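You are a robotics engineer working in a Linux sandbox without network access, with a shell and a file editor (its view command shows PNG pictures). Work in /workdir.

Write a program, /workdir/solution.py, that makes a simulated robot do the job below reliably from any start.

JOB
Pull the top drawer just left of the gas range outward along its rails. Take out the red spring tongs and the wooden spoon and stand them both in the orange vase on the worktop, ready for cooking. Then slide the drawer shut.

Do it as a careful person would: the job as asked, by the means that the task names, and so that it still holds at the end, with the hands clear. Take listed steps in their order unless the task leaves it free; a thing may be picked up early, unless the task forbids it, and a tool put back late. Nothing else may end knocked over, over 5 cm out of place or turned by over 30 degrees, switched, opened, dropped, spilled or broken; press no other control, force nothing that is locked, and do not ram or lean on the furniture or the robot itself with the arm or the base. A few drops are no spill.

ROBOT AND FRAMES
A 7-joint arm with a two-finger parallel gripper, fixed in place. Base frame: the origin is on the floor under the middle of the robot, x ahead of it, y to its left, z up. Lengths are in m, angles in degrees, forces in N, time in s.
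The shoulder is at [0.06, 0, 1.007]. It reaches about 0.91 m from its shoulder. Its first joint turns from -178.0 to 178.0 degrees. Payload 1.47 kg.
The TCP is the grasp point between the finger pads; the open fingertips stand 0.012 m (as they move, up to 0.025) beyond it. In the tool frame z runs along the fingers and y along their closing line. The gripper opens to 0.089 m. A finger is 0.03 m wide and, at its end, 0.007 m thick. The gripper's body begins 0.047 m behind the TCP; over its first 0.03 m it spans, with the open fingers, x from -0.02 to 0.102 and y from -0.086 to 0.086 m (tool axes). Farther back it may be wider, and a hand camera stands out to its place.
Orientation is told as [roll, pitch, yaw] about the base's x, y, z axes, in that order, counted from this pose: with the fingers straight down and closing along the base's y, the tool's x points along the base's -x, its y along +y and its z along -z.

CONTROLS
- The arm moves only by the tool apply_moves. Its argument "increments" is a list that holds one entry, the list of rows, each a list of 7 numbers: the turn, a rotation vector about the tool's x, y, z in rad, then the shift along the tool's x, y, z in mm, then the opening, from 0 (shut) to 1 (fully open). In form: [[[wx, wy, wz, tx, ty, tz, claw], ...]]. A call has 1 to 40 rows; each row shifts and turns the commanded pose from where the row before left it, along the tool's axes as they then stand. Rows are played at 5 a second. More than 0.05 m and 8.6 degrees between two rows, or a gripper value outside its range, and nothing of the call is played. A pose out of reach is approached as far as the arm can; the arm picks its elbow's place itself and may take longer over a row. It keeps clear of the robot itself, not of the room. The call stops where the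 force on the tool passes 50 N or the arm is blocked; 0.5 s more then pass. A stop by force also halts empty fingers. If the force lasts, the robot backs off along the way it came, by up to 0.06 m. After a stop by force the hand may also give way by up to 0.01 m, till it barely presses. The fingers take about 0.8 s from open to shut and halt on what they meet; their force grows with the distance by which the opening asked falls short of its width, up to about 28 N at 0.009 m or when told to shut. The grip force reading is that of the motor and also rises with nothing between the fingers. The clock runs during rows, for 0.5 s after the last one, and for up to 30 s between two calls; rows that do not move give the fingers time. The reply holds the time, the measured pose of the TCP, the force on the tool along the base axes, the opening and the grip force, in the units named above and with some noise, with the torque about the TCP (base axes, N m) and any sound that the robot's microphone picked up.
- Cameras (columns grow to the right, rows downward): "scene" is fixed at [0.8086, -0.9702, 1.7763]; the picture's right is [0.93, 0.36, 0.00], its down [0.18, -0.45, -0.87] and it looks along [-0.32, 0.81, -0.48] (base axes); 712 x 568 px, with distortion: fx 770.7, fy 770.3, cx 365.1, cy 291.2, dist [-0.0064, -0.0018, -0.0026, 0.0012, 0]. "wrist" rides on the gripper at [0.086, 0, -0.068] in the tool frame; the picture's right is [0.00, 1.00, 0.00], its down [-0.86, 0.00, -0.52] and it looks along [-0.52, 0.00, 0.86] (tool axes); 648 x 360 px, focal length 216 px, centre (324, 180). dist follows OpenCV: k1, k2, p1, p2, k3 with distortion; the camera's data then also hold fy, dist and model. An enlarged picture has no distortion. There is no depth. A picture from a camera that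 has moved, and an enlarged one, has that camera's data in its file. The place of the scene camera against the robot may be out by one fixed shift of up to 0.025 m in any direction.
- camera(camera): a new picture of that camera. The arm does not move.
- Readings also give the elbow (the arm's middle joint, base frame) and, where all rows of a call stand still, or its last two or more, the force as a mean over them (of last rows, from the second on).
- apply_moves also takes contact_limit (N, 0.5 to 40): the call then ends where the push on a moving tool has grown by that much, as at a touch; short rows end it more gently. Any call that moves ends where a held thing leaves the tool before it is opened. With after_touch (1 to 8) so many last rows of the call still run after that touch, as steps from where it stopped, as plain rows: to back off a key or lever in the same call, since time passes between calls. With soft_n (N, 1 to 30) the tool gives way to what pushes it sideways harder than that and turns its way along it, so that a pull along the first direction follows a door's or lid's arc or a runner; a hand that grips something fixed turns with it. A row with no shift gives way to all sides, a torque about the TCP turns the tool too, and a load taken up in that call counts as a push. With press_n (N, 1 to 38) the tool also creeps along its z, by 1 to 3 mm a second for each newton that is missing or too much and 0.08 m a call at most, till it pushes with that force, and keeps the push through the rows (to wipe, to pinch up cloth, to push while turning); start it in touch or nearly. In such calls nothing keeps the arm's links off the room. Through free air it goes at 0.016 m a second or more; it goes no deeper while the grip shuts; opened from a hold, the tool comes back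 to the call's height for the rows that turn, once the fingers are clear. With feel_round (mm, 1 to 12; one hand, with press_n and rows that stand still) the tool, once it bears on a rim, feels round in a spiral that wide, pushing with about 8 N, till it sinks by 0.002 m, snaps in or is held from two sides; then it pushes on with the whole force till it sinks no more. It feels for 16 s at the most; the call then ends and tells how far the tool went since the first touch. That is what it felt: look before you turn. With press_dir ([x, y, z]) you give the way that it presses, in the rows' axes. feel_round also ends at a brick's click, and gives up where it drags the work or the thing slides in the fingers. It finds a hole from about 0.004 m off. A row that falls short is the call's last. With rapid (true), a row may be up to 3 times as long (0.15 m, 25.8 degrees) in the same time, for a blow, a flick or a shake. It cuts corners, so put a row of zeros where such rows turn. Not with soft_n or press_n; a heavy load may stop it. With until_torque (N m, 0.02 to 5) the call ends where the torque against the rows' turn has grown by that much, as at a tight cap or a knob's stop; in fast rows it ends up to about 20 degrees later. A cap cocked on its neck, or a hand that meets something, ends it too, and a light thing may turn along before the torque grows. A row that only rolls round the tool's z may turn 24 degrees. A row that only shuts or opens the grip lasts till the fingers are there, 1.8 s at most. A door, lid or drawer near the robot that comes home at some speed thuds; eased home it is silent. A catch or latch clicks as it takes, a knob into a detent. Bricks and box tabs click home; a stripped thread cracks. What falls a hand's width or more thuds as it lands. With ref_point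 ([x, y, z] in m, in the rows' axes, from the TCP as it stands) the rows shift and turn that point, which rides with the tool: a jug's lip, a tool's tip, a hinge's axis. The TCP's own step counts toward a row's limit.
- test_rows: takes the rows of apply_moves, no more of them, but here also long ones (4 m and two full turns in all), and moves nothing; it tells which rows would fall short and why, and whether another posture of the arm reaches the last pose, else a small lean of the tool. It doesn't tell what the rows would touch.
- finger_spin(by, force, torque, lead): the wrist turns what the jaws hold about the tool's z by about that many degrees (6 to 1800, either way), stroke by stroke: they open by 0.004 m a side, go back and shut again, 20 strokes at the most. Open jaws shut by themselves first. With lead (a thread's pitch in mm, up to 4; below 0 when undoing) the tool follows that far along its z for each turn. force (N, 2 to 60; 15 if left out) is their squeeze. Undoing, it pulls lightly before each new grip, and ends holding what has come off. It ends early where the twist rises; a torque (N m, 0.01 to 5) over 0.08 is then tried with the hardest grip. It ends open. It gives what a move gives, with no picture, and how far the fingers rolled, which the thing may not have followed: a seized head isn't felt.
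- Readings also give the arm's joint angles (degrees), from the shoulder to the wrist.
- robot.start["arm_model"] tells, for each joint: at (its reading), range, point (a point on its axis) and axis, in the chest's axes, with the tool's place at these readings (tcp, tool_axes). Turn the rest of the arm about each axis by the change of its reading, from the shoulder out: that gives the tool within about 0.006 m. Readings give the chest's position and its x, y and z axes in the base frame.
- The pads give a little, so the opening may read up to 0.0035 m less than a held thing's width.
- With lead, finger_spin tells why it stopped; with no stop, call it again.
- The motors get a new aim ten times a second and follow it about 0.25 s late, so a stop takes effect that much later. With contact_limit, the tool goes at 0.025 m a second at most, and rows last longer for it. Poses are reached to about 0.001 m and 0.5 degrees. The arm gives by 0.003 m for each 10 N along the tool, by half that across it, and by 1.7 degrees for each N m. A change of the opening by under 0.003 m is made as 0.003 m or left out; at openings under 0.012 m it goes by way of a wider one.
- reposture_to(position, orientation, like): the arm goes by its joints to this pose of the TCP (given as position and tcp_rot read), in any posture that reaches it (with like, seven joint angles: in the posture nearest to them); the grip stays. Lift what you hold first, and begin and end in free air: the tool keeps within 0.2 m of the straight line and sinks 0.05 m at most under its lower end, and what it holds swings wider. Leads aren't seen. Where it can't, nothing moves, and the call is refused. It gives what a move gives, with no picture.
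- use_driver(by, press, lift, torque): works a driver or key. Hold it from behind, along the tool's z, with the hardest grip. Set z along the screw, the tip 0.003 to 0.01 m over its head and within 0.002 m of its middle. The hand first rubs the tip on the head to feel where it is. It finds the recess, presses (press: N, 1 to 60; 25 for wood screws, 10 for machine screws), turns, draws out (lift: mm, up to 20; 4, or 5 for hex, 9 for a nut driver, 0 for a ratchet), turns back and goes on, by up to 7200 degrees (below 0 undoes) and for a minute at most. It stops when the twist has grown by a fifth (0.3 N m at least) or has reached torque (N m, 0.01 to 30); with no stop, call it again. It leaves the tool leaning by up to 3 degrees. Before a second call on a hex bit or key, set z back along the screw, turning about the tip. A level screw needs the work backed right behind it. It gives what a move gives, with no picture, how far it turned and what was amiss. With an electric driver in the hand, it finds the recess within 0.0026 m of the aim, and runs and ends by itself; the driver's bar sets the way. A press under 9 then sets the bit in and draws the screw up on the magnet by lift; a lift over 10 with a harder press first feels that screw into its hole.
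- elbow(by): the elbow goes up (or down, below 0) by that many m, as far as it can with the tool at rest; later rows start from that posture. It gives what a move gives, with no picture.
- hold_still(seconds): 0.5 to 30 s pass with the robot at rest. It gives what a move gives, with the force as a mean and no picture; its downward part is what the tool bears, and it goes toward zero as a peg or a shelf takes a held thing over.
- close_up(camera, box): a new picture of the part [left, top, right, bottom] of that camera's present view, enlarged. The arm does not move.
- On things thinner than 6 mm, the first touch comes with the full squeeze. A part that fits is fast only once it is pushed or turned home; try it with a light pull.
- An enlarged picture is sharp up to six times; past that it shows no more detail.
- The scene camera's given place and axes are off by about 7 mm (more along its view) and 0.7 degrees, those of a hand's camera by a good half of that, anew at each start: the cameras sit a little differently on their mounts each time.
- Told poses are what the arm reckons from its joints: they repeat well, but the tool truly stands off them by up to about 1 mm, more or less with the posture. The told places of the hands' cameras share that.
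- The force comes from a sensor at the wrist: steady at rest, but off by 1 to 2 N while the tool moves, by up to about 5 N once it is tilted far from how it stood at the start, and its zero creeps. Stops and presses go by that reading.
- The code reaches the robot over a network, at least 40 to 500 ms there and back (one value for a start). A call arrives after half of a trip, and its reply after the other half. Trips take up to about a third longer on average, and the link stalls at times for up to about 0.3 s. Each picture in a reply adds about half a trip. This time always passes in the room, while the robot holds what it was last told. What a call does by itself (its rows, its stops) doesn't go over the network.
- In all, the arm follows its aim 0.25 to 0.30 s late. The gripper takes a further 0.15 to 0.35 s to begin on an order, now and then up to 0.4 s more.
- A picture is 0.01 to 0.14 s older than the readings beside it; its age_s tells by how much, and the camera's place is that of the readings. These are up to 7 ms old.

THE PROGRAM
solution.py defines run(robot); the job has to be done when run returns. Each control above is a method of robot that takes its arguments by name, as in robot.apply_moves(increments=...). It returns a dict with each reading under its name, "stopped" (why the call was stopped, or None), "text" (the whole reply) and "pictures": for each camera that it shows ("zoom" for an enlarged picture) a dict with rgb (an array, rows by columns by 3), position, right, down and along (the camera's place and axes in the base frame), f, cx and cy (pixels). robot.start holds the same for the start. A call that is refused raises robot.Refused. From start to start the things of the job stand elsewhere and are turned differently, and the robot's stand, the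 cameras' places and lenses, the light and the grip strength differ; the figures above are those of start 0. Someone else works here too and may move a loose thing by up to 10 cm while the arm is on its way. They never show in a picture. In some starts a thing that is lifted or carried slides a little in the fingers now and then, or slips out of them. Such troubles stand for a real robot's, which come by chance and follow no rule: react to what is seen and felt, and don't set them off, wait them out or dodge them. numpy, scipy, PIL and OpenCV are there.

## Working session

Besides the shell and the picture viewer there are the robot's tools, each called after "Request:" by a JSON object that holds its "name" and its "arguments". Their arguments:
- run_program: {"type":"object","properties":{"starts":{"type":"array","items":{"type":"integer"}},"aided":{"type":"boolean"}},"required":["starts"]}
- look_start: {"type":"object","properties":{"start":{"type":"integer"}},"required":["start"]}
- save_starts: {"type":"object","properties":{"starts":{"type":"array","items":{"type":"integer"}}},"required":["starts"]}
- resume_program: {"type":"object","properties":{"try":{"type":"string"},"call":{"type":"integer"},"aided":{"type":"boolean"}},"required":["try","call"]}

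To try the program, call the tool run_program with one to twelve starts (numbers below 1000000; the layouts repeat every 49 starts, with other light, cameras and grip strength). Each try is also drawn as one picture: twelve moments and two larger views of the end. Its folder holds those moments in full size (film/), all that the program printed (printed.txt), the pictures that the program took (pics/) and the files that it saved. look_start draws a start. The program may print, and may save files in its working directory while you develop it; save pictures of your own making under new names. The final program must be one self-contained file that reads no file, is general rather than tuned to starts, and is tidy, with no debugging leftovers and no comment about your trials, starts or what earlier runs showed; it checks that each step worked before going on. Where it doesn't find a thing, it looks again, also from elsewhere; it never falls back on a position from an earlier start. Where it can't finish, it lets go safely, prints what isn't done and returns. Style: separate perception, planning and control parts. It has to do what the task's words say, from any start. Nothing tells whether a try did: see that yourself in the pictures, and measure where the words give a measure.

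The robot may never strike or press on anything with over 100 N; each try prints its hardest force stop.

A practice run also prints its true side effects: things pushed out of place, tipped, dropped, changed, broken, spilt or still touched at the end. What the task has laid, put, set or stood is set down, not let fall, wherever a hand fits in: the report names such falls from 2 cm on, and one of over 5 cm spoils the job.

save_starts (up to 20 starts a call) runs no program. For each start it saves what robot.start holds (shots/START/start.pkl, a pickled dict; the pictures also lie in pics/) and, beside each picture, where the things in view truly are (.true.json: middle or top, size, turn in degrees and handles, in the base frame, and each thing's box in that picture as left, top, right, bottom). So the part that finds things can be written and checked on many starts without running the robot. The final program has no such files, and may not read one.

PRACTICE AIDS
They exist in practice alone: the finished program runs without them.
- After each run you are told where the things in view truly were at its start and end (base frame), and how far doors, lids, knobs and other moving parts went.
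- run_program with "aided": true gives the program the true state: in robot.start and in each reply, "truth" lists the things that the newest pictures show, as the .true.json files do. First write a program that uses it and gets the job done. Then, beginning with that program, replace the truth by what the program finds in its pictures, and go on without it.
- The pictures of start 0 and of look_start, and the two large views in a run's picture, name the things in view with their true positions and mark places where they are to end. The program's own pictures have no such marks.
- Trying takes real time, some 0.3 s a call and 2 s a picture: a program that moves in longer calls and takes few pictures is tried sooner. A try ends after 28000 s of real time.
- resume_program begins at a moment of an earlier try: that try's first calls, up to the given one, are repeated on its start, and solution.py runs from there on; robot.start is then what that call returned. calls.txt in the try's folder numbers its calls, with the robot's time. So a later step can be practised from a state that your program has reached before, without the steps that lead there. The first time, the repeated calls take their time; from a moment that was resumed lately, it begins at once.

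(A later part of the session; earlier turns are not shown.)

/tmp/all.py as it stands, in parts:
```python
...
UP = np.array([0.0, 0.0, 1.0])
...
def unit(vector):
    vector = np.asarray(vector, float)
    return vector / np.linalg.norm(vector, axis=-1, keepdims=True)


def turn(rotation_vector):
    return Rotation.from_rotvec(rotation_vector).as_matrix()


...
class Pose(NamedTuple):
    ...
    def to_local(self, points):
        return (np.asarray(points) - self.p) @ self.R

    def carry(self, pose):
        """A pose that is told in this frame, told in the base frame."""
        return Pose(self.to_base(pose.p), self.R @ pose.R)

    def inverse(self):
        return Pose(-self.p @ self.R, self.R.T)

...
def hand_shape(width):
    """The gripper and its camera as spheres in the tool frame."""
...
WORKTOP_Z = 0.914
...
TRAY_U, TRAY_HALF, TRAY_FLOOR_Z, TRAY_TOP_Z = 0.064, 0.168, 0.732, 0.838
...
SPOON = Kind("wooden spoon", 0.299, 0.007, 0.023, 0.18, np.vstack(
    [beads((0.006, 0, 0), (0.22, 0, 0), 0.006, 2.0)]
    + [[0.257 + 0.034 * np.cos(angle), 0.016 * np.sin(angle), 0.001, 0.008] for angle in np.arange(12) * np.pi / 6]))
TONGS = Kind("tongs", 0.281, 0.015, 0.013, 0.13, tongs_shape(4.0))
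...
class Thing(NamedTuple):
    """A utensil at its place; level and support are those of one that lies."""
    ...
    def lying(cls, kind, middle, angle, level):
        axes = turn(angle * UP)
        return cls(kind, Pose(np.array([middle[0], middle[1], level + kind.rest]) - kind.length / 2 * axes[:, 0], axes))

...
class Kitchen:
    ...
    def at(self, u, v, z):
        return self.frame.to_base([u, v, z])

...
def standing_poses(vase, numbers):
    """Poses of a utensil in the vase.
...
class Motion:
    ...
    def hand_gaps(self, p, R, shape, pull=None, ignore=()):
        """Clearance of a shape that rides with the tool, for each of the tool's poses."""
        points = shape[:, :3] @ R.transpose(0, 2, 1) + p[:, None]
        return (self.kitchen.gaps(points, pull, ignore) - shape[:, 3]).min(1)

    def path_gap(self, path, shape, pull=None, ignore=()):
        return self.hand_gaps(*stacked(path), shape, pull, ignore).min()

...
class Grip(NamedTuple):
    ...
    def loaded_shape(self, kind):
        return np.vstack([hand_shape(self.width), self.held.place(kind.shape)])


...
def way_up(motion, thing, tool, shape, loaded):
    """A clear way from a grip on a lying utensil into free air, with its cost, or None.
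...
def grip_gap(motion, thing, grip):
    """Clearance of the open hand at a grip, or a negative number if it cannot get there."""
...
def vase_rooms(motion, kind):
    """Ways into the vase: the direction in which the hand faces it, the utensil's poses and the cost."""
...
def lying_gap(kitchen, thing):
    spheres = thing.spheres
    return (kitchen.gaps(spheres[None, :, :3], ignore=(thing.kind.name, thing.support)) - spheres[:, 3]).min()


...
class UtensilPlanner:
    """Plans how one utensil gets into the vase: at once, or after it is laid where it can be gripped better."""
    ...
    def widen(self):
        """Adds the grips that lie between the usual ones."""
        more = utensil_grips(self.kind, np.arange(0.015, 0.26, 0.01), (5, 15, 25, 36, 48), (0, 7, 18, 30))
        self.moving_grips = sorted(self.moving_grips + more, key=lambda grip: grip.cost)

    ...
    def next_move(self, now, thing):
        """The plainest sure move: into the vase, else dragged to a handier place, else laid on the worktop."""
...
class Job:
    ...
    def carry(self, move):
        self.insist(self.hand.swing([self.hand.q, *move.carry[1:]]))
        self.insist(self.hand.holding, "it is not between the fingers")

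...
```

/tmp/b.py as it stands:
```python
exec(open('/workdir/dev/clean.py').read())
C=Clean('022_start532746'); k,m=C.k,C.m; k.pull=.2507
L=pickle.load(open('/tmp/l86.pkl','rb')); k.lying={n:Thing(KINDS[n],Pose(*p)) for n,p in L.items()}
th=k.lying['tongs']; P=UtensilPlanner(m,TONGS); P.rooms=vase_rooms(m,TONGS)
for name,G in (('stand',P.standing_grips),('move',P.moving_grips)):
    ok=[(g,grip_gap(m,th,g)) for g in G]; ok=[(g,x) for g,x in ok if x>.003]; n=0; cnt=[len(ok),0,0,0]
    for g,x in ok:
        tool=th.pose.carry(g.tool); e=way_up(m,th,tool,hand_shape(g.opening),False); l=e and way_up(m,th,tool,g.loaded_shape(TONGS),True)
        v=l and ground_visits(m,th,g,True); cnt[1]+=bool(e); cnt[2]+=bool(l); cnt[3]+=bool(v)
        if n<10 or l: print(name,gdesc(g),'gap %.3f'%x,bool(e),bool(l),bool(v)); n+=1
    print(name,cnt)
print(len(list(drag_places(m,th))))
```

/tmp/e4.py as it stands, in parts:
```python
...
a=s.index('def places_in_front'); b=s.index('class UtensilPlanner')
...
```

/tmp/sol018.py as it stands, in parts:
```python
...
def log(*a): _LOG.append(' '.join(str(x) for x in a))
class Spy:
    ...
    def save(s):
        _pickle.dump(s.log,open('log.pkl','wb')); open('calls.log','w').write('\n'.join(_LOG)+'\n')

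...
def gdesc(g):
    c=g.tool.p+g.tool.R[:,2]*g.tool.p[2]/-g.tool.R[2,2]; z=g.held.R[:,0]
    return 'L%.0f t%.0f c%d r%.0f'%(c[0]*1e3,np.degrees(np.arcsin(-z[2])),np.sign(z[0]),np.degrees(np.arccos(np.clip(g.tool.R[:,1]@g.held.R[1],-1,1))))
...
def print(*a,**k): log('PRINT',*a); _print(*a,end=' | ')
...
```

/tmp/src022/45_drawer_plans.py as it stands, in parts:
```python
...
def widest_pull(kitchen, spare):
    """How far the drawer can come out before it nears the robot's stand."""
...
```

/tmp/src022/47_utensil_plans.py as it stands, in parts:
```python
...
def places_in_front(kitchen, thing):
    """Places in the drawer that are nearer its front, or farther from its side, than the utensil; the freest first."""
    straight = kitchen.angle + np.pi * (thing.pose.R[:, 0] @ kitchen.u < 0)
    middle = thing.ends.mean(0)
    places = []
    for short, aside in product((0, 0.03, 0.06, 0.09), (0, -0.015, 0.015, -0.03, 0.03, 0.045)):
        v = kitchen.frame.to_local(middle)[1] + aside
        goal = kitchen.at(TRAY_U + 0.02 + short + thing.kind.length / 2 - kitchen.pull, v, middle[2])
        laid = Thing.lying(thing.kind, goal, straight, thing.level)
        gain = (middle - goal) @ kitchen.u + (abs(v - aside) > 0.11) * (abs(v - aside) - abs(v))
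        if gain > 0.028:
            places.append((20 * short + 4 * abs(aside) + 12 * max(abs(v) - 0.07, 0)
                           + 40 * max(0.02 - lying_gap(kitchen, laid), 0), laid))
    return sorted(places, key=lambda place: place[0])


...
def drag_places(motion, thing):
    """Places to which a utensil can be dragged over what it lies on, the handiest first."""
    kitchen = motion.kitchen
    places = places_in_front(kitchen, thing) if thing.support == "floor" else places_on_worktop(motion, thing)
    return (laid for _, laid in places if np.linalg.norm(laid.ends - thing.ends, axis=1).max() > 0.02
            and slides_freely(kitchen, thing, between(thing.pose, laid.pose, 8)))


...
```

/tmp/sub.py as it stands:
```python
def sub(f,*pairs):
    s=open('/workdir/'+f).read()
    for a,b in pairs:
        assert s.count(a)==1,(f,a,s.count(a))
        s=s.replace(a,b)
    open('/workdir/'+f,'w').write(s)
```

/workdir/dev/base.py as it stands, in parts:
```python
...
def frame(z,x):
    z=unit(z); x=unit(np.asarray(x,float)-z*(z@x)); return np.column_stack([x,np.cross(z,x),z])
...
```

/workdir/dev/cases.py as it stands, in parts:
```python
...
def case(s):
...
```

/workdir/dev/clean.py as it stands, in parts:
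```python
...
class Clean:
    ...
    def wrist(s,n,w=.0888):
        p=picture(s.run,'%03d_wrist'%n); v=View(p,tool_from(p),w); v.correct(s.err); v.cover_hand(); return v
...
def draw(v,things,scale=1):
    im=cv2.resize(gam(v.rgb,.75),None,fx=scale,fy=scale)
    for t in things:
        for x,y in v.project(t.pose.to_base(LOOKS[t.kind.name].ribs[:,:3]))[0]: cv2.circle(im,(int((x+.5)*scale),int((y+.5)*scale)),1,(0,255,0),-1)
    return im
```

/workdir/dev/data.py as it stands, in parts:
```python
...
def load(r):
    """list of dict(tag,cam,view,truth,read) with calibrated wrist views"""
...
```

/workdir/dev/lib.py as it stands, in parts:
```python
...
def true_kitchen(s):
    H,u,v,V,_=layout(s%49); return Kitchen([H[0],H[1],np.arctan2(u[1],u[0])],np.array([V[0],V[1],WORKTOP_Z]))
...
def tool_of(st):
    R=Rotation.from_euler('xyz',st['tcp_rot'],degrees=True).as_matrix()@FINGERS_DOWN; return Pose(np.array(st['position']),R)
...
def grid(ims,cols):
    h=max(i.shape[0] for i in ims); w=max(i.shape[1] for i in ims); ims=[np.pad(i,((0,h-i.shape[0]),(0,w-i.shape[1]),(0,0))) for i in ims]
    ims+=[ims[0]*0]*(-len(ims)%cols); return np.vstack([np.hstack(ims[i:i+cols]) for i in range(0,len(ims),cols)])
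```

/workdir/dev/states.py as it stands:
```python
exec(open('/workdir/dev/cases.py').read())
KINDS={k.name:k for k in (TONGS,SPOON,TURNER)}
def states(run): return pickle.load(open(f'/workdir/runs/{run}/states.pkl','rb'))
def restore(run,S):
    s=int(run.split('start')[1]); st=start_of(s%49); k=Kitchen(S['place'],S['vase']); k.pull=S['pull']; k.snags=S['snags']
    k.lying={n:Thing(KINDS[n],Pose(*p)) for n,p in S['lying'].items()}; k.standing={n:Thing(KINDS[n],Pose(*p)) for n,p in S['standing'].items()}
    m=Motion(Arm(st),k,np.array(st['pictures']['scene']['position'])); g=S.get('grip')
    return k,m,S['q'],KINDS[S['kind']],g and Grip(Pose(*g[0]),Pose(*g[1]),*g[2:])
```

```bash
cd /workdir; export OMP_NUM_THREADS=1; ls /tmp/l86.pkl /tmp/helds.pkl && time python3 /tmp/b.py; cat runs/022_start532746/printed.txt | head -20
```

```text
/tmp/helds.pkl
/tmp/l86.pkl
stand L195 y-25 t-0 c-1 r0 gap 0.024 True False False
stand L205 y-26 t-0 c-1 r0 gap 0.019 True False False
stand L195 y-25 t-10 c-1 r0 gap 0.025 False False False
stand L195 y-25 t10 c-1 r0 gap 0.011 True False False
stand L205 y-26 t-10 c-1 r0 gap 0.024 True False False
stand L195 y-25 t-20 c-1 r0 gap 0.009 True False False
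stand L195 y-25 t-20 c1 r0 gap 0.009 True False False
stand L205 y-26 t-20 c-1 r0 gap 0.019 False False False
stand L205 y-26 t-20 c1 r0 gap 0.017 True False False
stand L195 y-25 t-0 c-1 r12 gap 0.018 True False False
stand [61, 44, 0, 0]
move L155 y-21 t-0 c-1 r0 gap 0.012 False False False
move L155 y-21 t-0 c1 r0 gap 0.005 False False False
move L175 y-23 t-0 c-1 r0 gap 0.023 True False False
move L155 y-21 t10 c-1 r0 gap 0.006 False False False
move L155 y-21 t10 c1 r0 gap 0.005 True False False
move L195 y-25 t-0 c-1 r0 gap 0.024 True False False
move L175 y-23 t-10 c-1 r0 gap 0.015 False False False
move L175 y-23 t-10 c1 r0 gap 0.010 False False False
move L175 y-23 t10 c-1 r0 gap 0.007 False False False
move L195 y-25 t-10 c-1 r0 gap 0.025 False False False
move [165, 96, 0, 0]
0
The tongs: stopped in row 7: the held thing left the tool; the commanded pose is now the measured one
The tongs: stopped in row 3: the held thing left the tool; the commanded pose is now the measured one
The wooden spoon: stopped in row 2: the held thing left the tool; the commanded pose is now the measured one
Not done: standing the tongs in the vase (no grip on the tongs is within reach)
real	0m12.279s
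user	0m11.989s
sys	0m0.280s
```

```bash
cd /workdir && cat dev/drops.py; ls runs/022_start532746 runs/022_start532746/film; ls runs/022_start532746/pics | grep png | tr '\n' ' '
```

```text
exec(open('/workdir/dev/cases.py').read())
for s in map(int,sys.argv[1:]):
    rng=np.random.default_rng(s); k,m,T,q,d=case(s%49); kind=(TONGS,SPOON)[s%2]
    for n in (TONGS.name,kind.name): k.lying.pop(n,None)
    if kind is SPOON:
        f=unit((k.vase-m.arm.shoulder)*[1,1,0]); p,R=standing_poses(k.vase,np.array([[.0085,0,-.016,0,0,np.arctan2(f[1],f[0])]])); k.standing[TONGS.name]=Thing(TONGS,Pose(p[0],R[0]))
    while True:
        c=k.at(0,0,0)+(k.vase-k.at(0,0,0))*rng.uniform(.4,1)+rng.normal(size=3)*.1
        th=Thing.lying(kind,c,rng.uniform(0,7),WORKTOP_Z); u,v,_=k.frame.to_local(c)
        if u>.04 and v>-.17 and lying_gap(k,th)>0: break
    k.lying[kind.name]=th; t0=time.time(); P=UtensilPlanner(m,kind); msg=['gap%.0f'%(1e3*lying_gap(k,th)),np.round(k.frame.to_local(th.ends)[:,:2].ravel(),2).tolist()]
    for _ in range(4):
        mv=P.next_move(q,th)
        if not mv: P.widen(); msg.append("(wide)"); mv=P.next_move(q,th)
        if not mv: msg.append("NONE"); break
        msg.append(('stand' if not mv.laid else 'lay' if mv.carry else 'drag')+' '+gdesc(mv.grip).split(' c')[0]); q=mv.put.last
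        if not mv.laid: break
        th=mv.laid; k.lying[kind.name]=th
    print(s,kind.name[0],'%.0fs'%(time.time()-t0),*msg,flush=True)
runs/022_start532746:
calls.txt
film
film.png
pics
printed.txt
solution.py

runs/022_start532746/film:
00_0s.png
01_11s.png
02_25s.png
03_50s.png
04_69s.png
05_99s.png
06_162s.png
07_243s.png
08_289s.png
09_352s.png
10_425s.png
11_517s.png
000_scene.png 000_wrist.png 001_scene.png 002_wrist.png 007_wrist.png 010_wrist.png 012_wrist.png 015_wrist.png 017_wrist.png 018_scene.png 030_zoom.png 035_wrist.png 043_wrist.png 046_wrist.png 056_zoom.png 059_wrist.png 060_zoom.png 064_wrist.png 072_wrist.png 074_wrist.png 083_zoom.png 086_wrist.png 087_zoom.png 091_wrist.png 092_zoom.png 096_wrist.png 103_wrist.png 105_wrist.png 113_zoom.png 117_wrist.png 120_wrist.png 123_wrist.png 140_zoom.png 146_wrist.png 150_wrist.png 152_wrist.png 160_zoom.png 162_zoom.png 163_wrist.png 166_zoom.png 168_zoom.png 169_wrist.png 172_zoom.png 173_wrist.png 180_zoom.png 181_wrist.png 182_zoom.png 186_wrist.png 187_zoom.png 191_wrist.png 192_zoom.png 196_wrist.png 
```

```bash
cd /workdir && export OMP_NUM_THREADS=1; cat > /tmp/b2.py <<'E'
exec(open('/workdir/dev/clean.py').read())
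C=Clean('022_start532746'); k,m=C.k,C.m; k.pull=.2507
L=pickle.load(open('/tmp/l86.pkl','rb')); k.lying={n:Thing(KINDS[n],Pose(*p)) for n,p in L.items()}
for n,t in k.lying.items(): print(n,np.round(k.frame.to_local(t.ends),3).tolist(), lying_gap(k,t))
ims=[draw(C.wrist(n),k.lying.values()) for n in (35,64,86,96)]
save('/tmp/v/a.png',grid(ims,2))
E
python3 /tmp/b2.py
```

```text
tongs [[0.1, -0.095, 0.747], [-0.181, -0.1, 0.747]] 0.006382898151874542
wooden spoon [[-0.14, -0.022, 0.739], [0.159, -0.021, 0.739]] 0.03002034631371498
turner [[-0.153, 0.067, 0.742], [0.174, 0.072, 0.742]] 0.03002034631371498
```

View /tmp/v/a.png

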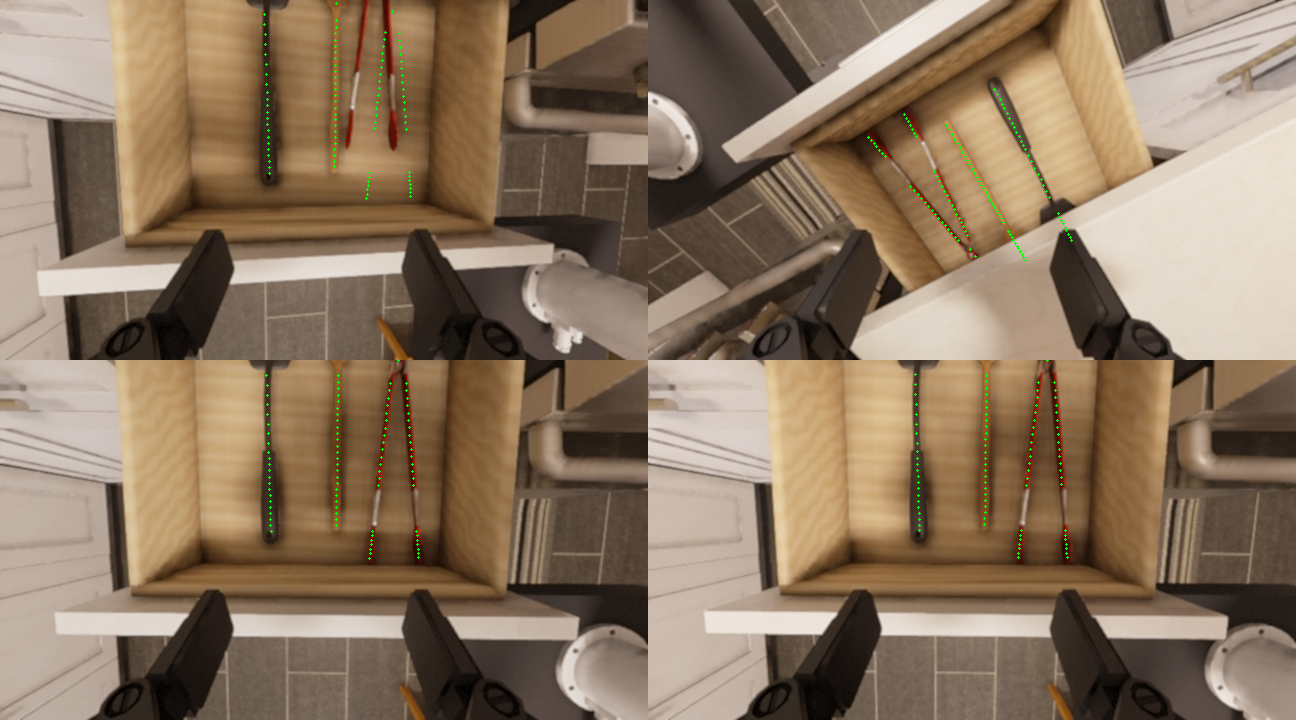

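```bash
cd /workdir && export OMP_NUM_THREADS=1; cp -r src /tmp/src022b; cat > /tmp/b3.py <<'E'
exec(open('/workdir/dev/clean.py').read())
C=Clean('022_start532746'); k,m=C.k,C.m; k.pull=.2507
L=pickle.load(open('/tmp/l86.pkl','rb')); k.lying={n:Thing(KINDS[n],Pose(*p)) for n,p in L.items()}
th=k.lying['tongs']; P=UtensilPlanner(m,TONGS); P.rooms=vase_rooms(m,TONGS)
def fam(motion, thing, tool, shape):
    kitchen = motion.kitchen
    ends = thing.ends
    far_end = ends[np.argmax(ends @ kitchen.u)]
    inward = -np.sign(kitchen.frame.to_local(tool.p)[1]) * kitchen.v
    choices = np.array(list(product((0.06,0.035, 0.016), (0, 0.03, 0.06, 0.09, 0.12, 0.16), (0, 0.025),
                                    np.radians((0, 9,18,27, 36)), (0, 0.45, 1.0,1.6),(0,2,4))))
    rising, drawing, climbing = (np.clip((np.arange(13) - first) / count, 0, 1)[:, None]
                                 for first, count in ((0, 2), (2, 4), (6, 6)))
    top = WORKTOP_Z + .06
    ignore = (thing.kind.name, thing.support)
    start_gap = min(motion.path_gap([tool], shape, ignore=ignore), 0.008)
    out=[]
    for batch in np.array_split(np.arange(len(choices)), len(choices) // 48):
        rise, forward, aside, pitch, slant,lag = choices[batch].T[..., None, None]
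        turns = turn((drawing * pitch * kitchen.v).reshape(-1, 3)).reshape(len(batch), -1, 3, 3)
        climb = np.maximum(top - thing.level - rise, 0.06)
        late=np.clip((np.arange(13)[:,None]-2-lag)/4,0,1)
        p = (far_end + turns @ (tool.p - far_end) + rising * rise * UP
             + drawing * aside * inward - late*forward * kitchen.u + climbing * climb * (UP - slant * kitchen.u))
        R = turns @ tool.R
        gaps = motion.hand_gaps(p.reshape(-1, 3), R.reshape(-1, 3, 3), shape, ignore=ignore).reshape(len(batch), -1)
        needs = np.minimum(start_gap - 0.002 + 0.0015 * np.maximum(np.arange(13) - 3, 0), 0.007)
        needs[-1] = 0.02
        for j in np.where((gaps>=needs).all(1))[0]: out.append((choices[batch[j]],gaps[j,4:].min()))
    return out
G=[g for g in P.standing_grips if grip_gap(m,th,g)>.003][:30]
for g in G:
    tool=th.pose.carry(g.tool); e=way_up(m,th,tool,hand_shape(g.opening),False)
    if not e: continue
    o=fam(m,th,tool,g.loaded_shape(TONGS)); o.sort(key=lambda x:-x[1])
    print(gdesc(g),len(o),[(np.round(c*[1e3,1e3,1e3,57.3,100,1]).astype(int).tolist(),int(x*1e3)) for c,x in o[:4]],flush=True)
E
time python3 /tmp/b3.py
```

```text
L195 y-25 t-0 c-1 r0 0 []
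L205 y-26 t-0 c-1 r0 0 []
L195 y-25 t10 c-1 r0 0 []
L205 y-26 t-10 c-1 r0 0 []
L195 y-25 t-20 c-1 r0 0 []
L195 y-25 t-20 c1 r0 0 []
L205 y-26 t-20 c1 r0 0 []
L195 y-25 t-0 c-1 r12 0 []
L195 y-25 t-0 c-1 r12 0 []
L205 y-26 t-0 c-1 r12 0 []
L205 y-26 t-0 c-1 r12 0 []
L195 y-25 t-10 c1 r12 6 [([60, 30, 0, 18, 160, 2], 4), ([60, 30, 25, 18, 160, 2], 4), ([60, 60, 0, 18, 100, 2], 4), ([60, 60, 0, 18, 160, 2], 4)]
L195 y-25 t10 c-1 r12 0 []
L195 y-25 t10 c-1 r12 0 []
L205 y-26 t-10 c-1 r12 0 []
L205 y-26 t-10 c-1 r12 0 []
L195 y-25 t-20 c-1 r12 0 []
L195 y-25 t-20 c-1 r12 0 []
L205 y-26 t-20 c1 r12 0 []
L205 y-26 t-20 c1 r12 0 []
L195 y-25 t-0 c-1 r24 0 []
real	0m14.794s
user	0m13.063s
sys	0m1.693s
```

```bash
cd /workdir && export OMP_NUM_THREADS=1; cat > /tmp/b4.py <<'E'
exec(open('/workdir/dev/clean.py').read())
import heapq
C=Clean('022_start532746'); k,m=C.k,C.m; k.pull=.2507
L=pickle.load(open('/tmp/l86.pkl','rb')); k.lying={n:Thing(KINDS[n],Pose(*p)) for n,p in L.items()}
th=k.lying['tongs']; P=UtensilPlanner(m,TONGS); P.rooms=vase_rooms(m,TONGS)
def lattice(thing,tool,shape):
    ends=thing.ends; far=ends[np.argmax(ends@k.u)]
    F=np.arange(-.03,.22,.01); Z=np.arange(0,.27,.01); A=np.radians(np.arange(0,61,3))
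    f,z,a=np.meshgrid(F,Z,A,indexing='ij'); T=turn(a.reshape(-1,1)*k.v)
    p=far+T@(tool.p-far)+z.reshape(-1,1)*UP-f.reshape(-1,1)*k.u; R=T@tool.R
    G=np.concatenate([m.hand_gaps(p[i:i+1000],R[i:i+1000],shape,ignore=(thing.kind.name,thing.support)) for i in range(0,len(p),1000)]).reshape(f.shape)
    s=(3,0,0); best={s:1}; H=[(-1,0,s,None)]; par={}
    while H:
        g,n,c,pa=heapq.heappop(H)
        if c in par: continue
        par[c]=pa
        if G[c]>.02 and c[1]>10:
            path=[]
            while c: path.append(c); c=par[c]
            return -g,[(int(round(F[c[0]]*1e3)),int(round(Z[c[1]]*1e3)),int(round(np.degrees(A[c[2]]))),int(G[c]*1e3)) for c in path[::-1]]
        for d in product((-1,0,1),repeat=3):
            e=tuple(np.add(c,d))
            if min(e)>=0 and all(np.less(e,G.shape)) and e not in par: heapq.heappush(H,(max(g,-min(G[e],.02) if e[1]>1 or G[e]<.003 else g),n+1,e,c))
if __name__=='__main__':
  for G in (P.standing_grips,P.moving_grips):
    G=[g for g in G if grip_gap(m,th,g)>.003 and abs(g.tool.R[1,2])<.1][:14]
    for g in G:
        tool=th.pose.carry(g.tool); r=lattice(th,tool,g.loaded_shape(TONGS)); print(gdesc(g),'%.3f'%r[0],r[1][::3],flush=True)
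E
time python3 /tmp/b4.py
```

```text
L195 y-25 t-0 c-1 r0 -0.004 [(0, 0, 0, 6), (0, 30, 0, -2), (10, 60, 0, -3), (10, 90, 3, -1), (40, 90, 12, 6), (70, 70, 18, 5), (100, 100, 12, 6)]
L205 y-26 t-0 c-1 r0 0.001 [(0, 0, 0, 6), (0, 30, 0, 4), (0, 60, 0, 0), (0, 90, 3, 2), (30, 90, 12, 9), (60, 60, 21, 12), (90, 90, 15, 9)]
L195 y-25 t-10 c-1 r0 -0.005 [(0, 0, 0, 6), (0, 0, 9, 5), (20, 0, 18, -3), (50, 10, 27, -4), (70, 20, 27, -2), (60, 50, 21, 2), (80, 80, 15, 3), (110, 110, 15, 23)]
L195 y-25 t10 c-1 r0 0.006 [(0, 0, 0, 6), (0, 30, 0, 6), (0, 60, 0, 6), (-10, 90, 3, 15), (20, 90, 12, 11), (50, 60, 21, 15), (80, 80, 18, 15), (110, 110, 15, 25)]
L205 y-26 t-10 c-1 r0 -0.003 [(0, 0, 0, 6), (-10, 0, 9, 4), (10, 0, 18, -3), (40, 0, 27, 0), (60, 20, 27, 1), (50, 50, 21, 3), (80, 80, 15, 3), (110, 110, 15, 25)]
L195 y-25 t-20 c-1 r0 -0.008 [(0, 0, 0, 6), (10, 10, 9, -4), (30, 20, 18, -2), (50, 50, 18, -6), (80, 80, 12, -5), (110, 110, 15, 24)]
L195 y-25 t-20 c1 r0 0.001 [(0, 0, 0, 6), (0, 30, 0, 1), (0, 60, 0, 0), (10, 90, 6, 8), (40, 80, 15, 10), (70, 70, 18, 5), (100, 100, 12, 9)]
L205 y-26 t-20 c-1 r0 -0.004 [(0, 0, 0, 6), (10, 10, 9, -1), (30, 20, 18, -1), (50, 30, 24, 0), (60, 60, 18, 0), (90, 90, 12, 1)]
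L205 y-26 t-20 c1 r0 0.006 [(0, 0, 0, 6), (0, 30, 0, 6), (0, 60, 0, 6), (0, 90, 3, 6), (20, 90, 12, 11), (50, 60, 21, 15), (80, 80, 18, 15), (110, 110, 15, 25)]
L250 y-31 t-20 c-1 r0 0.020 [(0, 0, 0, 6), (-20, 0, 9, 19), (10, 0, 18, 6), (40, 10, 27, 4), (50, 40, 27, 24), (70, 70, 24, 30), (100, 100, 18, 24)]
L250 y-31 t-30 c-1 r0 0.010 [(0, 0, 0, 6), (-10, 30, 9, 10), (20, 60, 18, 13), (50, 50, 24, 20), (80, 80, 18, 15), (110, 110, 15, 25)]
L250 y-31 t-42 c1 r0 0.006 [(0, 0, 0, 6), (0, 30, 0, 6), (0, 60, 0, 6), (0, 70, 6, 6), (30, 80, 15, 13), (60, 60, 21, 12), (90, 90, 15, 12)]
L250 y-31 t-42 c1 r12 0.006 [(0, 0, 0, 6), (0, 30, 0, 6), (0, 60, 0, 6), (0, 90, 3, 6), (30, 90, 12, 10), (60, 60, 21, 13), (90, 90, 15, 12)]
L155 y-21 t-0 c-1 r0 -0.010 [(0, 0, 0, 6), (20, 0, 9, -9), (40, 20, 6, -8), (40, 50, 0, -9), (50, 80, 6, -8), (80, 80, 12, -5), (110, 110, 15, 25)]
L155 y-21 t-0 c1 r0 -0.001 [(0, 0, 0, 5), (0, 30, 0, 0), (0, 60, 0, 0), (10, 80, 6, 3), (40, 70, 15, 0), (70, 70, 18, 5), (100, 100, 12, 9)]
L175 y-23 t-0 c-1 r0 -0.008 [(0, 0, 0, 6), (0, 0, 9, -1), (30, 0, 18, -7), (50, 0, 27, -7), (80, 20, 24, -7), (60, 50, 18, -7), (80, 80, 12, -5), (110, 110, 15, 22)]
L155 y-21 t10 c-1 r0 -0.010 [(0, 0, 0, 5), (20, 0, 9, -9), (40, 20, 6, -8), (40, 50, 3, -9), (60, 80, 12, -5), (90, 90, 9, -6)]
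L155 y-21 t10 c1 r0 0.008 [(0, 0, 0, 4), (-10, 30, 0, 7), (-10, 60, 0, 7), (0, 80, 6, 8), (30, 80, 15, 13), (60, 60, 21, 12), (90, 90, 15, 12)]
L195 y-25 t-0 c-1 r0 -0.004 [(0, 0, 0, 6), (0, 30, 0, -2), (10, 60, 0, -3), (10, 90, 3, -1), (40, 90, 12, 6), (70, 70, 18, 5), (100, 100, 12, 6)]
L175 y-23 t-10 c-1 r0 -0.009 [(0, 0, 0, 6), (10, 0, 9, -1), (30, 0, 18, -7), (50, 20, 21, -8), (70, 50, 15, -8), (80, 80, 12, -5), (110, 110, 15, 25)]
L175 y-23 t-10 c1 r0 -0.000 [(0, 0, 0, 6), (0, 30, 0, 0), (0, 60, 0, 0), (10, 80, 6, 3), (40, 80, 15, 10), (70, 70, 18, 5), (100, 100, 12, 9)]
L175 y-23 t10 c-1 r0 -0.004 [(0, 0, 0, 6), (10, 30, 0, -3), (10, 60, 0, -3), (10, 70, 6, -3), (40, 70, 15, 0), (70, 70, 18, 5), (100, 100, 12, 9)]
L195 y-25 t-10 c-1 r0 -0.005 [(0, 0, 0, 6), (0, 0, 9, 5), (20, 0, 18, -3), (50, 10, 27, -4), (70, 20, 27, -2), (60, 50, 21, 2), (80, 80, 15, 3), (110, 110, 15, 23)]
L195 y-25 t10 c-1 r0 0.006 [(0, 0, 0, 6), (0, 30, 0, 6), (0, 60, 0, 6), (-10, 90, 3, 15), (20, 90, 12, 11), (50, 60, 21, 15), (80, 80, 18, 15), (110, 110, 15, 25)]
L135 y-19 t20 c1 r0 0.007 [(0, 0, 0, 6), (-10, 30, 0, 7), (-10, 60, 0, 7), (10, 80, 9, 10), (40, 70, 18, 14), (70, 70, 21, 18), (100, 100, 12, 9)]
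L115 y-17 t20 c1 r0 -0.003 [(0, 0, 0, 3), (0, 30, 0, -2), (0, 60, 0, -2), (20, 70, 9, 0), (50, 60, 18, 3), (80, 80, 15, 3), (110, 110, 15, 25)]
L215 y-27 t-0 c-1 r0 0.006 [(0, 0, 0, 6), (0, 30, 0, 6), (0, 60, 0, 6), (0, 90, 3, 6), (20, 90, 12, 11), (50, 60, 21, 15), (80, 80, 18, 13), (110, 110, 15, 25)]
real	0m13.849s
user	0m12.379s
sys	0m1.231s
```

```bash
cd /workdir && export OMP_NUM_THREADS=1; cat src/45_drawer_plans.py | head -40; cat > dev/drops2.py <<'E'
# planner benchmark: utensil after a slip inside the drawer
exec(open('/workdir/dev/cases.py').read())
PULL={s:min(.39,widest_pull(true_kitchen(s),.004)) for s in range(49)}
TIGHT=[s for s in range(49) if .21<PULL[s]<.31]
def dropped(n):
    rng=np.random.default_rng(n); s=TIGHT[n//2%len(TIGHT)] if n<1000 else int(rng.choice([s for s in range(49) if PULL[s]>=.31]))
    k,m,T,q,d=case(s); k.pull=PULL[s]; kind=(TONGS,SPOON)[n%2]; old=T[kind.name]
    for nm in (TONGS.name,kind.name): k.lying.pop(nm,None)
    if kind is SPOON:
        f=unit((k.vase-m.arm.shoulder)*[1,1,0]); p,R=standing_poses(k.vase,np.array([[.0085,0,-.016,0,0,np.arctan2(f[1],f[0])]])); k.standing[TONGS.name]=Thing(TONGS,Pose(p[0],R[0]))
    a=np.arctan2(old.pose.R[1,0],old.pose.R[0,0]); v0=k.frame.to_local(old.ends.mean(0))[1]
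    for _ in range(2000):
        off=rng.choice([rng.uniform(.001,.012),rng.uniform(.01,.1)])
        th=Thing.lying(kind,k.at(TRAY_U+off+kind.length/2-k.pull,v0+rng.normal()*.025,0),a+rng.normal()*.1,TRAY_FLOOR_Z)
        if lying_gap(k,th)>0 and abs(k.frame.to_local(th.ends)[:,1]).max()<.16: break
    k.lying[kind.name]=th
    return s,k,m,q,th
if __name__=='__main__':
  for n in eval(sys.argv[1]):
    s,k,m,q,th=dropped(n); kind=th.kind; t0=time.time(); P=UtensilPlanner(m,kind); msg=['L%d pull%.0f gap%.0f'%(s,k.pull*1e3,1e3*lying_gap(k,th)),np.round(1e3*k.frame.to_local(th.ends)[:,:2].ravel()).astype(int).tolist()]
    for _ in range(4):
        mv=P.next_move(q,th)
        if not mv: P.widen(); msg.append("(wide)"); mv=P.next_move(q,th)
        if not mv: msg.append("NONE"); break
        msg.append(('stand' if not mv.laid else 'lay' if mv.carry else 'drag')+' '+gdesc(mv.grip).split(' c')[0].split(' y')[0]); q=mv.put.last
        if not mv.laid or mv.carry: break
        th=mv.laid; k.lying[kind.name]=th
    else: msg.append('LOOP')
    print(n,kind.name[0],'%.0fs'%(time.time()-t0),*msg,flush=True)
E
python3 - <<'E'
import sys; sys.argv=['x','[]']
exec(open('/workdir/dev/drops2.py').read())
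print({s:round(PULL[s],3) for s in range(49) if PULL[s]<.38})
E
```

```text
# ======================================================================
# Planning: the drawer
# ======================================================================

BAR_OPENING = 0.036
FRONT_OPENING = 0.046


class Slide(NamedTuple):
    """A grip on the drawer, the posture to approach it from and how far it slides the drawer."""
    posture: np.ndarray
    grip: Pose
    opening: float
    goal: float


def widest_pull(kitchen, spare):
    """How far the drawer can come out before it nears the robot's stand."""
    pulls = np.arange(0, DRAWER_TRAVEL, 0.002)
    board = [(FRONT_U[0], v, 0.73) for v in np.linspace(-FRONT_HALF, FRONT_HALF, 107)]
    bar = [(-BAR_RADIUS, v, BAR_Z) for v in np.linspace(-BAR_HALF, BAR_HALF, 20)]
    points = kitchen.frame.to_base(board + bar) - pulls[:, None, None] * kitchen.u
    column = np.linalg.norm(points[..., :2] - ARM_COLUMN[:2], axis=-1) - ARM_COLUMN[2]
    gaps = np.minimum(box_gaps(points, STAND_BOXES), column).min(1)
    return pulls[np.logical_and.accumulate(gaps > spare)].max(initial=0)


def bar_grips(kitchen):
    """Grips on the handle of the shut drawer: tilted over the bar, square to it or at a slant."""
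    grips = []
    for tilt, side in product(np.radians([42, 55, 70]), (-1, 1)):
        square = tool_axes(np.sin(tilt) * kitchen.u - np.cos(tilt) * UP, side * kitchen.v)
        for slant, along in ((0, -0.025), (0, 0.025), (20, 0), (-20, 0), (-40, 0)):
            place = kitchen.at(0, along, BAR_Z) - (0.009 if slant == 0 else 0.010) * square[:, 2]
            grips.append(Pose(place, square @ turn([0, np.radians(slant), 0])))
    return grips


def front_grips(kitchen):
    """Grips from above on the front board of the shut drawer."""
{0: np.float64(0.37), 4: np.float64(0.352), 13: np.float64(0.152), 14: np.float64(0.252), 17: np.float64(0.278), 18: np.float64(0.254), 20: np.float64(0.27), 21: np.float64(0.37), 24: np.float64(0.302), 25: np.float64(0.3), 26: np.float64(0.25), 29: np.float64(0.352), 33: np.float64(0.354), 34: np.float64(0.3), 37: np.float64(0.254), 41: np.float64(0.25), 42: np.float64(0.378), 43: np.float64(0.302), 44: np.float64(0.202), 46: np.float64(0.3)}
```

```bash
cd /workdir && export OMP_NUM_THREADS=1; (timeout 570 python3 dev/drops2.py "range(0,48,2)" > /tmp/d0.txt & timeout 570 python3 dev/drops2.py "range(1,48,2)" > /tmp/d1.txt; wait); cat /tmp/d0.txt /tmp/d1.txt
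```

```text
0 t 21s L14 pull252 gap5 [98, -96, -177, -42] lay L175
2 t 3s L17 pull278 gap17 [94, -125, -187, -113] stand L195
4 t 46s L18 pull254 gap7 [98, -60, -183, -70] (wide) NONE
6 t 10s L20 pull270 gap8 [-164, -152, 115, -119] drag L135 lay L115
8 t 2s L24 pull302 gap2 [45, -89, -230, -33] stand L205
10 t 17s L25 pull300 gap11 [-207, -113, 74, -120] drag L115 lay L135
12 t 3s L26 pull250 gap0 [-172, -124, 88, -18] lay L135
14 t 10s L34 pull300 gap4 [-153, -158, 120, -90] drag L135 lay L115
16 t 5s L37 pull254 gap13 [-140, -75, 138, -33] lay L115
18 t 49s L41 pull250 gap5 [101, -75, -178, -105] (wide) NONE
20 t 5s L43 pull302 gap28 [-186, -85, 94, -103] lay L115
22 t 9s L46 pull300 gap27 [-207, -125, 71, -84] lay L115
24 t 6s L14 pull252 gap32 [137, -101, -139, -52] stand L250
26 t 12s L17 pull278 gap6 [73, -91, -207, -108] lay L135
28 t 3s L18 pull254 gap24 [181, -85, -100, -88] stand L205
30 t 8s L20 pull270 gap11 [-195, -102, 85, -94] lay L155
32 t 2s L24 pull302 gap1 [37, -117, -226, -17] stand L205
34 t 10s L25 pull300 gap1 [-235, -120, 46, -102] lay L135
36 t 26s L26 pull250 gap11 [-175, -142, 90, -48] (wide) lay L145
38 t 14s L34 pull300 gap5 [-228, -157, 49, -110] drag L175 lay L115
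40 t 9s L37 pull254 gap10 [-180, -41, 99, -80] lay L115
42 t 8s L41 pull250 gap26 [173, -120, -107, -105] stand L205
44 t 4s L43 pull302 gap32 [-205, -71, 76, -77] lay L135
46 t 10s L46 pull300 gap18 [-218, -54, 61, -87] lay L115
1 w 20s L14 pull252 gap7 [-181, -26, 117, 1] (wide) lay L115
3 w 10s L17 pull278 gap3 [85, 11, -210, -33] stand L190
5 w 8s L18 pull254 gap6 [-179, -27, 118, 6] lay L155
7 w 6s L20 pull270 gap33 [183, -39, -115, -57] stand L190
9 w 9s L24 pull302 gap13 [-225, 18, 70, 67] lay L115
11 w 20s L25 pull300 gap27 [-181, -21, 118, -30] drag L95 lay L95
13 w 19s L26 pull250 gap12 [-174, 2, 122, 41] (wide) lay L85
15 w 10s L34 pull300 gap9 [-227, -8, 72, 3] lay L115
17 w 8s L37 pull254 gap13 [-177, 18, 117, -39] lay L95
19 w 19s L41 pull250 gap6 [-180, -45, 118, -25] (wide) NONE
21 w 11s L43 pull302 gap10 [-228, 64, 71, 62] lay L115
23 w 16s L46 pull300 gap3 [-227, -44, 71, -32] lay L95
25 w 20s L14 pull252 gap3 [-185, -37, 114, -37] (wide) lay L25
27 w 8s L17 pull278 gap33 [117, 17, -170, -65] stand L200
29 w 22s L18 pull254 gap2 [-188, -26, 111, -24] (wide) lay L25
31 w 10s L20 pull270 gap18 [107, -23, -187, -77] stand L200
33 w 17s L24 pull302 gap32 [-176, 43, 121, 11] drag L95 lay L135
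35 w 21s L25 pull300 gap8 [-185, -22, 114, -7] drag L135 lay L95
37 w 18s L26 pull250 gap9 [-177, 22, 121, 51] (wide) NONE
39 w 18s L34 pull300 gap32 [-176, 17, 121, -18] drag L135 lay L115
41 w 8s L37 pull254 gap32 [-110, 53, 187, 14] lay L75
43 w 8s L41 pull250 gap17 [-169, -13, 124, -72] lay L115
45 w 21s L43 pull302 gap25 [-180, 44, 119, 40] drag L135 lay L115
47 w 15s L46 pull300 gap11 [-225, -7, 71, -50] lay L135
```

```bash
cd /workdir && export OMP_NUM_THREADS=1; python3 - <<'E'
exec(open('/workdir/dev/sub.py').read())
sub('src/47_utensil_plans.py',
('''    """Places in the drawer that are nearer its front, or farther from its side, than the utensil; the freest first."""
    straight = kitchen.angle + np.pi * (thing.pose.R[:, 0] @ kitchen.u < 0)
    middle = thing.ends.mean(0)
''','''    """Places near the drawer's front that are handier than the utensil's, or less close to a wall; the freest first."""
    straight = kitchen.angle + np.pi * (thing.pose.R[:, 0] @ kitchen.u < 0)
    middle = thing.ends.mean(0)
    cramped = kitchen.frame.to_local(thing.ends)[:, 0].min() < TRAY_U + 0.014 - kitchen.pull
'''),
('''        if gain > 0.028:
''','''        if gain > 0.028 or (cramped and not short):
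'''),
('''axis=1).max() > 0.02
            and slides''','''axis=1).max() > 0.008
            and slides'''))
E
(timeout 570 python3 dev/drops2.py "[0,4,18,36,2,8,26,28,34,38]" > /tmp/d0.txt & timeout 570 python3 dev/drops2.py "[1,5,13,19,25,29,37,15,21,23]" > /tmp/d1.txt; wait); cat /tmp/d0.txt /tmp/d1.txt
```

```text
0 t 30s L14 pull252 gap5 [98, -96, -177, -42] drag L195 stand L250
4 t 21s L18 pull254 gap7 [98, -60, -183, -70] drag L135 stand L205
18 t 24s L41 pull250 gap5 [101, -75, -178, -105] drag L215 stand L250
36 t 12s L26 pull250 gap11 [-175, -142, 90, -48] drag L155 lay L135
2 t 3s L17 pull278 gap17 [94, -125, -187, -113] stand L195
8 t 2s L24 pull302 gap2 [45, -89, -230, -33] stand L205
26 t 11s L17 pull278 gap6 [73, -91, -207, -108] drag L135 stand L205
28 t 3s L18 pull254 gap24 [181, -85, -100, -88] stand L205
34 t 20s L25 pull300 gap1 [-235, -120, 46, -102] drag L135 lay L135
38 t 14s L34 pull300 gap5 [-228, -157, 49, -110] drag L175 lay L115
1 w 15s L14 pull252 gap7 [-181, -26, 117, 1] drag L95 lay L135
5 w 18s L18 pull254 gap6 [-179, -27, 118, 6] drag L95 lay L135
13 w 16s L26 pull250 gap12 [-174, 2, 122, 41] drag L55 lay L115
19 w 17s L41 pull250 gap6 [-180, -45, 118, -25] drag L75 lay L135
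25 w 15s L14 pull252 gap3 [-185, -37, 114, -37] drag L75 lay L135
29 w 16s L18 pull254 gap2 [-188, -26, 111, -24] drag L75 lay L115
37 w 16s L26 pull250 gap9 [-177, 22, 121, 51] drag L75 lay L115
15 w 20s L34 pull300 gap9 [-227, -8, 72, 3] drag L135 lay L135
21 w 22s L43 pull302 gap10 [-228, 64, 71, 62] drag L135 lay L115
23 w 28s L46 pull300 gap3 [-227, -44, 71, -32] drag L135 lay L95
```

```bash
cd /workdir && export OMP_NUM_THREADS=1; grep -c wedged runs/*/calls.log | grep -v ':0'; grep -n -E "> carry_out|RAISES|look_over" runs/020_start67/calls.log | cut -c1-260 | head -60
```

```text
runs/020_start67/calls.log:10
runs/020_start73/calls.log:2
24:> look_over
27:< look_over ('FOUND', ['floor', 'pull 0.253 true 0.252', 'ton [3, -5, -1] tilt0 at [0.18, -0.08, -0.11, -0.07]', 'woo [-3, -2, 0] tilt0 at [-0.14, -0.02, 0.16, -0.02]', 'tur [0, -2, 3] tilt0 at [-0.15, 0.07, 0.17, 0.07]'])
28:> carry_out ('tongs', 'stand L205 t20 c1 r12', 'cost 1.7 0.0')
44:< carry_out RAISES it is wedged under the fingers
49:> look_over
51:< look_over ('FOUND', ['floor', 'pull 0.252 true 0.252', 'woo [-2, 0, -1] tilt0 at [-0.14, -0.02, 0.16, -0.02]', 'tur [-1, -2, 5] tilt0 at [-0.15, 0.07, 0.17, 0.07]', 'ton [-1, -2, -2] tilt0 at [0.18, -0.08, -0.11, -0.07]'])
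52:> carry_out ('tongs', 'stand L205 t20 c1 r24', 'cost 1.6 0.0')
65:< carry_out RAISES it is wedged under the fingers
70:> look_over
72:< look_over ('FOUND', ['floor', 'pull 0.252 true 0.252', 'woo [5, 0, -1] tilt0 at [-0.14, -0.02, 0.16, -0.02]', 'tur [0, -1, 3] tilt0 at [-0.15, 0.07, 0.17, 0.07]', 'ton [-1, -1, -4] tilt0 at [0.18, -0.08, -0.11, -0.07]'])
73:> carry_out ('tongs', 'stand L205 t20 c1 r0', 'cost 3.2 0.0')
89:< lift RAISES stopped in row 3: the held thing left the tool; the commanded pose is now the measured one
90:< carry_out RAISES stopped in row 3: the held thing left the tool; the commanded pose is now the measured one
95:> look_over
97:< look_over ('FOUND', ['floor', 'pull 0.252 true 0.252', 'woo [0, 1, -1] tilt0 at [-0.14, -0.02, 0.16, -0.02]', 'tur [0, -1, 3] tilt0 at [-0.15, 0.07, 0.17, 0.07]', 'ton [-2, -3, -2] tilt0 at [0.17, -0.08, -0.11, -0.07]'])
98:> carry_out ('tongs', 'stand L195 t20 c1 r12', 'cost 2.3 0.6')
111:< carry_out RAISES it is wedged under the fingers
116:> look_over
118:< look_over ('FOUND', ['floor', 'pull 0.252 true 0.252', 'woo [6, 0, 0] tilt0 at [-0.14, -0.02, 0.16, -0.02]', 'tur [-1, -2, 4] tilt0 at [-0.15, 0.07, 0.17, 0.07]', 'ton [-3, -1, -2] tilt0 at [0.17, -0.08, -0.11, -0.07]'])
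119:> carry_out ('tongs', 'stand L195 t20 c1 r24', 'cost 2.3 0.7')
132:< carry_out RAISES it is wedged under the fingers
137:> look_over
139:< look_over ('FOUND', ['floor', 'pull 0.252 true 0.252', 'woo [-1, 1, -2] tilt0 at [-0.14, -0.02, 0.16, -0.02]', 'tur [-1, -2, 3] tilt0 at [-0.15, 0.07, 0.17, 0.07]', 'ton [-2, -2, -3] tilt0 at [0.17, -0.08, -0.11, -0.07]'])
140:> carry_out ('tongs', 'stand L205 t20 c1 r12', 'cost 1.9 0.0')
153:< carry_out RAISES it is wedged under the fingers
158:> look_over
160:< look_over ('FOUND', ['floor', 'pull 0.252 true 0.252', 'woo [-2, 1, -2] tilt0 at [-0.14, -0.02, 0.16, -0.02]', 'tur [-2, -1, 3] tilt0 at [-0.15, 0.07, 0.17, 0.07]', 'ton [-1, -1, -4] tilt0 at [0.17, -0.08, -0.11, -0.07]'])
161:> carry_out ('tongs', 'stand L195 t20 c1 r0', 'cost 4.1 0.5')
205:> look_over
208:< look_over ('FOUND', ['floor', 'pull 0.253 true 0.252', 'tur [-1, -2, 3] tilt0 at [-0.15, 0.07, 0.17, 0.07]', 'woo [-1, 1, -2] tilt0 at [-0.14, -0.02, 0.16, -0.02]'])
209:> carry_out ('wooden spoon', 'lay L115 t-20 c-1 r0', 'cost 2.0 0.7')
233:> look_over
236:< look_over ('FOUND', ['worktop', 'pull 0.253 true 0.252', 'tur [-1, -2, 3] tilt0 at [-0.15, 0.07, 0.17, 0.07]', 'woo [-1, 1, 0] tilt0 at [0.02, -0.13, 0.17, 0.13]'])
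237:> carry_out ('wooden spoon', 'stand L200 t-0 c1 r0', 'cost -0.0 2.1')
```

```bash
cd /workdir && export OMP_NUM_THREADS=1; cat > /tmp/w.py <<'E'
exec(open('/workdir/dev/states.py').read())
import re
# every tongs closing in the aided logs: signed roll, side, width, rise
for run in sorted(glob.glob('/workdir/runs/0[12]*/states.pkl')):
    run=run.split('/')[-2]
    if run<'017': continue
    L=pickle.load(open(f'/workdir/runs/{run}/log.pkl','rb')); S=states(run); lines=open(f'/workdir/runs/{run}/calls.log').read().split('\n')
    alll=[]
    for i,l in enumerate(lines):
        if l.startswith("> carry_out ('tongs'"):
            for l2 in lines[i+1:i+14]:
                mm=re.match(r'  #(\d+) ',l2)
                if mm and int(mm[1])<len(L):
                    n=int(mm[1]); c,kw,rep=L[n]
                    if c=='apply_moves' and kw['increments'][0][-1][6]==0:
                        alll.append((n,l,i)); break
    for n,l,i in alll:
        st=[s for s in S if s['what']=='move' and s['kind']=='tongs' and s['line']<=i+1][-1]
        th=Pose(*st['lying']['tongs']); rep,prev=L[n][2],L[n-1][2]; t=th.inverse().carry(tool_of(prev))
        c=t.p+t.R[:,2]*t.p[2]/-t.R[2,2]; roll=np.degrees(np.arctan2(t.R[1,2],-t.R[2,2]))
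        if abs(c[1])>.008 and abs(roll)>5: print(run,l[23:50],'side*zy %+.0f'%(np.sign(c[1])*roll),'y%.0f'%(c[1]*1e3),'w %.1f'%(rep['grip_width']*1e3),'rise %.1f'%(1e3*(rep['position'][2]-prev['position'][2])),'Fz %.0f'%rep['force'][2])
E
python3 /tmp/w.py
```

```text
017_start85 stand L195 t10 c-1 r12', 'c side*zy -13 y-24 w 4.1 rise 0.2 Fz 0
017_start86 lay L95 t-42 c-1 r24', 'cos side*zy -19 y15 w 4.1 rise -0.1 Fz -0
017_start88 stand L195 t-10 c-1 r24', ' side*zy -23 y22 w 3.9 rise 0.1 Fz -0
017_start89 stand L195 t-0 c-1 r12', 'c side*zy -12 y25 w 3.9 rise 0.6 Fz 0
017_start95 stand L205 t-20 c1 r12', 'c side*zy -10 y27 w 3.9 rise 0.1 Fz -1
018_start66 stand L195 t10 c1 r12', 'co side*zy -13 y-26 w 4.0 rise -0.1 Fz 0
018_start67 stand L205 t20 c1 r12', 'co side*zy +10 y26 w 6.1 rise 4.3 Fz 7
018_start74 drag L135 t-10 c-1 r24', 'c side*zy -23 y19 w 4.1 rise 0.1 Fz 0
018_start83 drag L135 t-10 c-1 r24', 'c side*zy -23 y17 w 4.0 rise -0.2 Fz -2
020_start119 stand L195 t-10 c-1 r24', ' side*zy -23 y24 w 4.1 rise -0.3 Fz -0
020_start123 drag L155 t-20 c-1 r12', 'c side*zy -10 y19 w 4.2 rise 0.2 Fz 0
020_start123 stand L205 t-20 c1 r12', 'c side*zy -10 y23 w 4.2 rise -0.1 Fz 0
020_start67 stand L205 t20 c1 r12', 'co side*zy +10 y27 w 6.4 rise 4.9 Fz 9
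020_start67 stand L205 t20 c1 r24', 'co side*zy +22 y27 w 9.3 rise 3.0 Fz 6
020_start67 stand L195 t20 c1 r12', 'co side*zy +10 y26 w 6.1 rise 4.1 Fz 7
020_start67 stand L195 t20 c1 r24', 'co side*zy +22 y25 w 9.6 rise 3.0 Fz 7
020_start67 stand L205 t20 c1 r12', 'co side*zy +10 y28 w 6.1 rise 4.4 Fz 7
020_start73 drag L215 t30 c1 r12', 'cos side*zy +8 y27 w 7.7 rise 3.9 Fz 7
020_start939906 lay L95 t-42 c-1 r24', 'cos side*zy -19 y16 w 4.0 rise 0.3 Fz 1
021_start167 drag L115 t-20 c-1 r24', 'c side*zy -22 y15 w 4.1 rise -0.4 Fz -0
```

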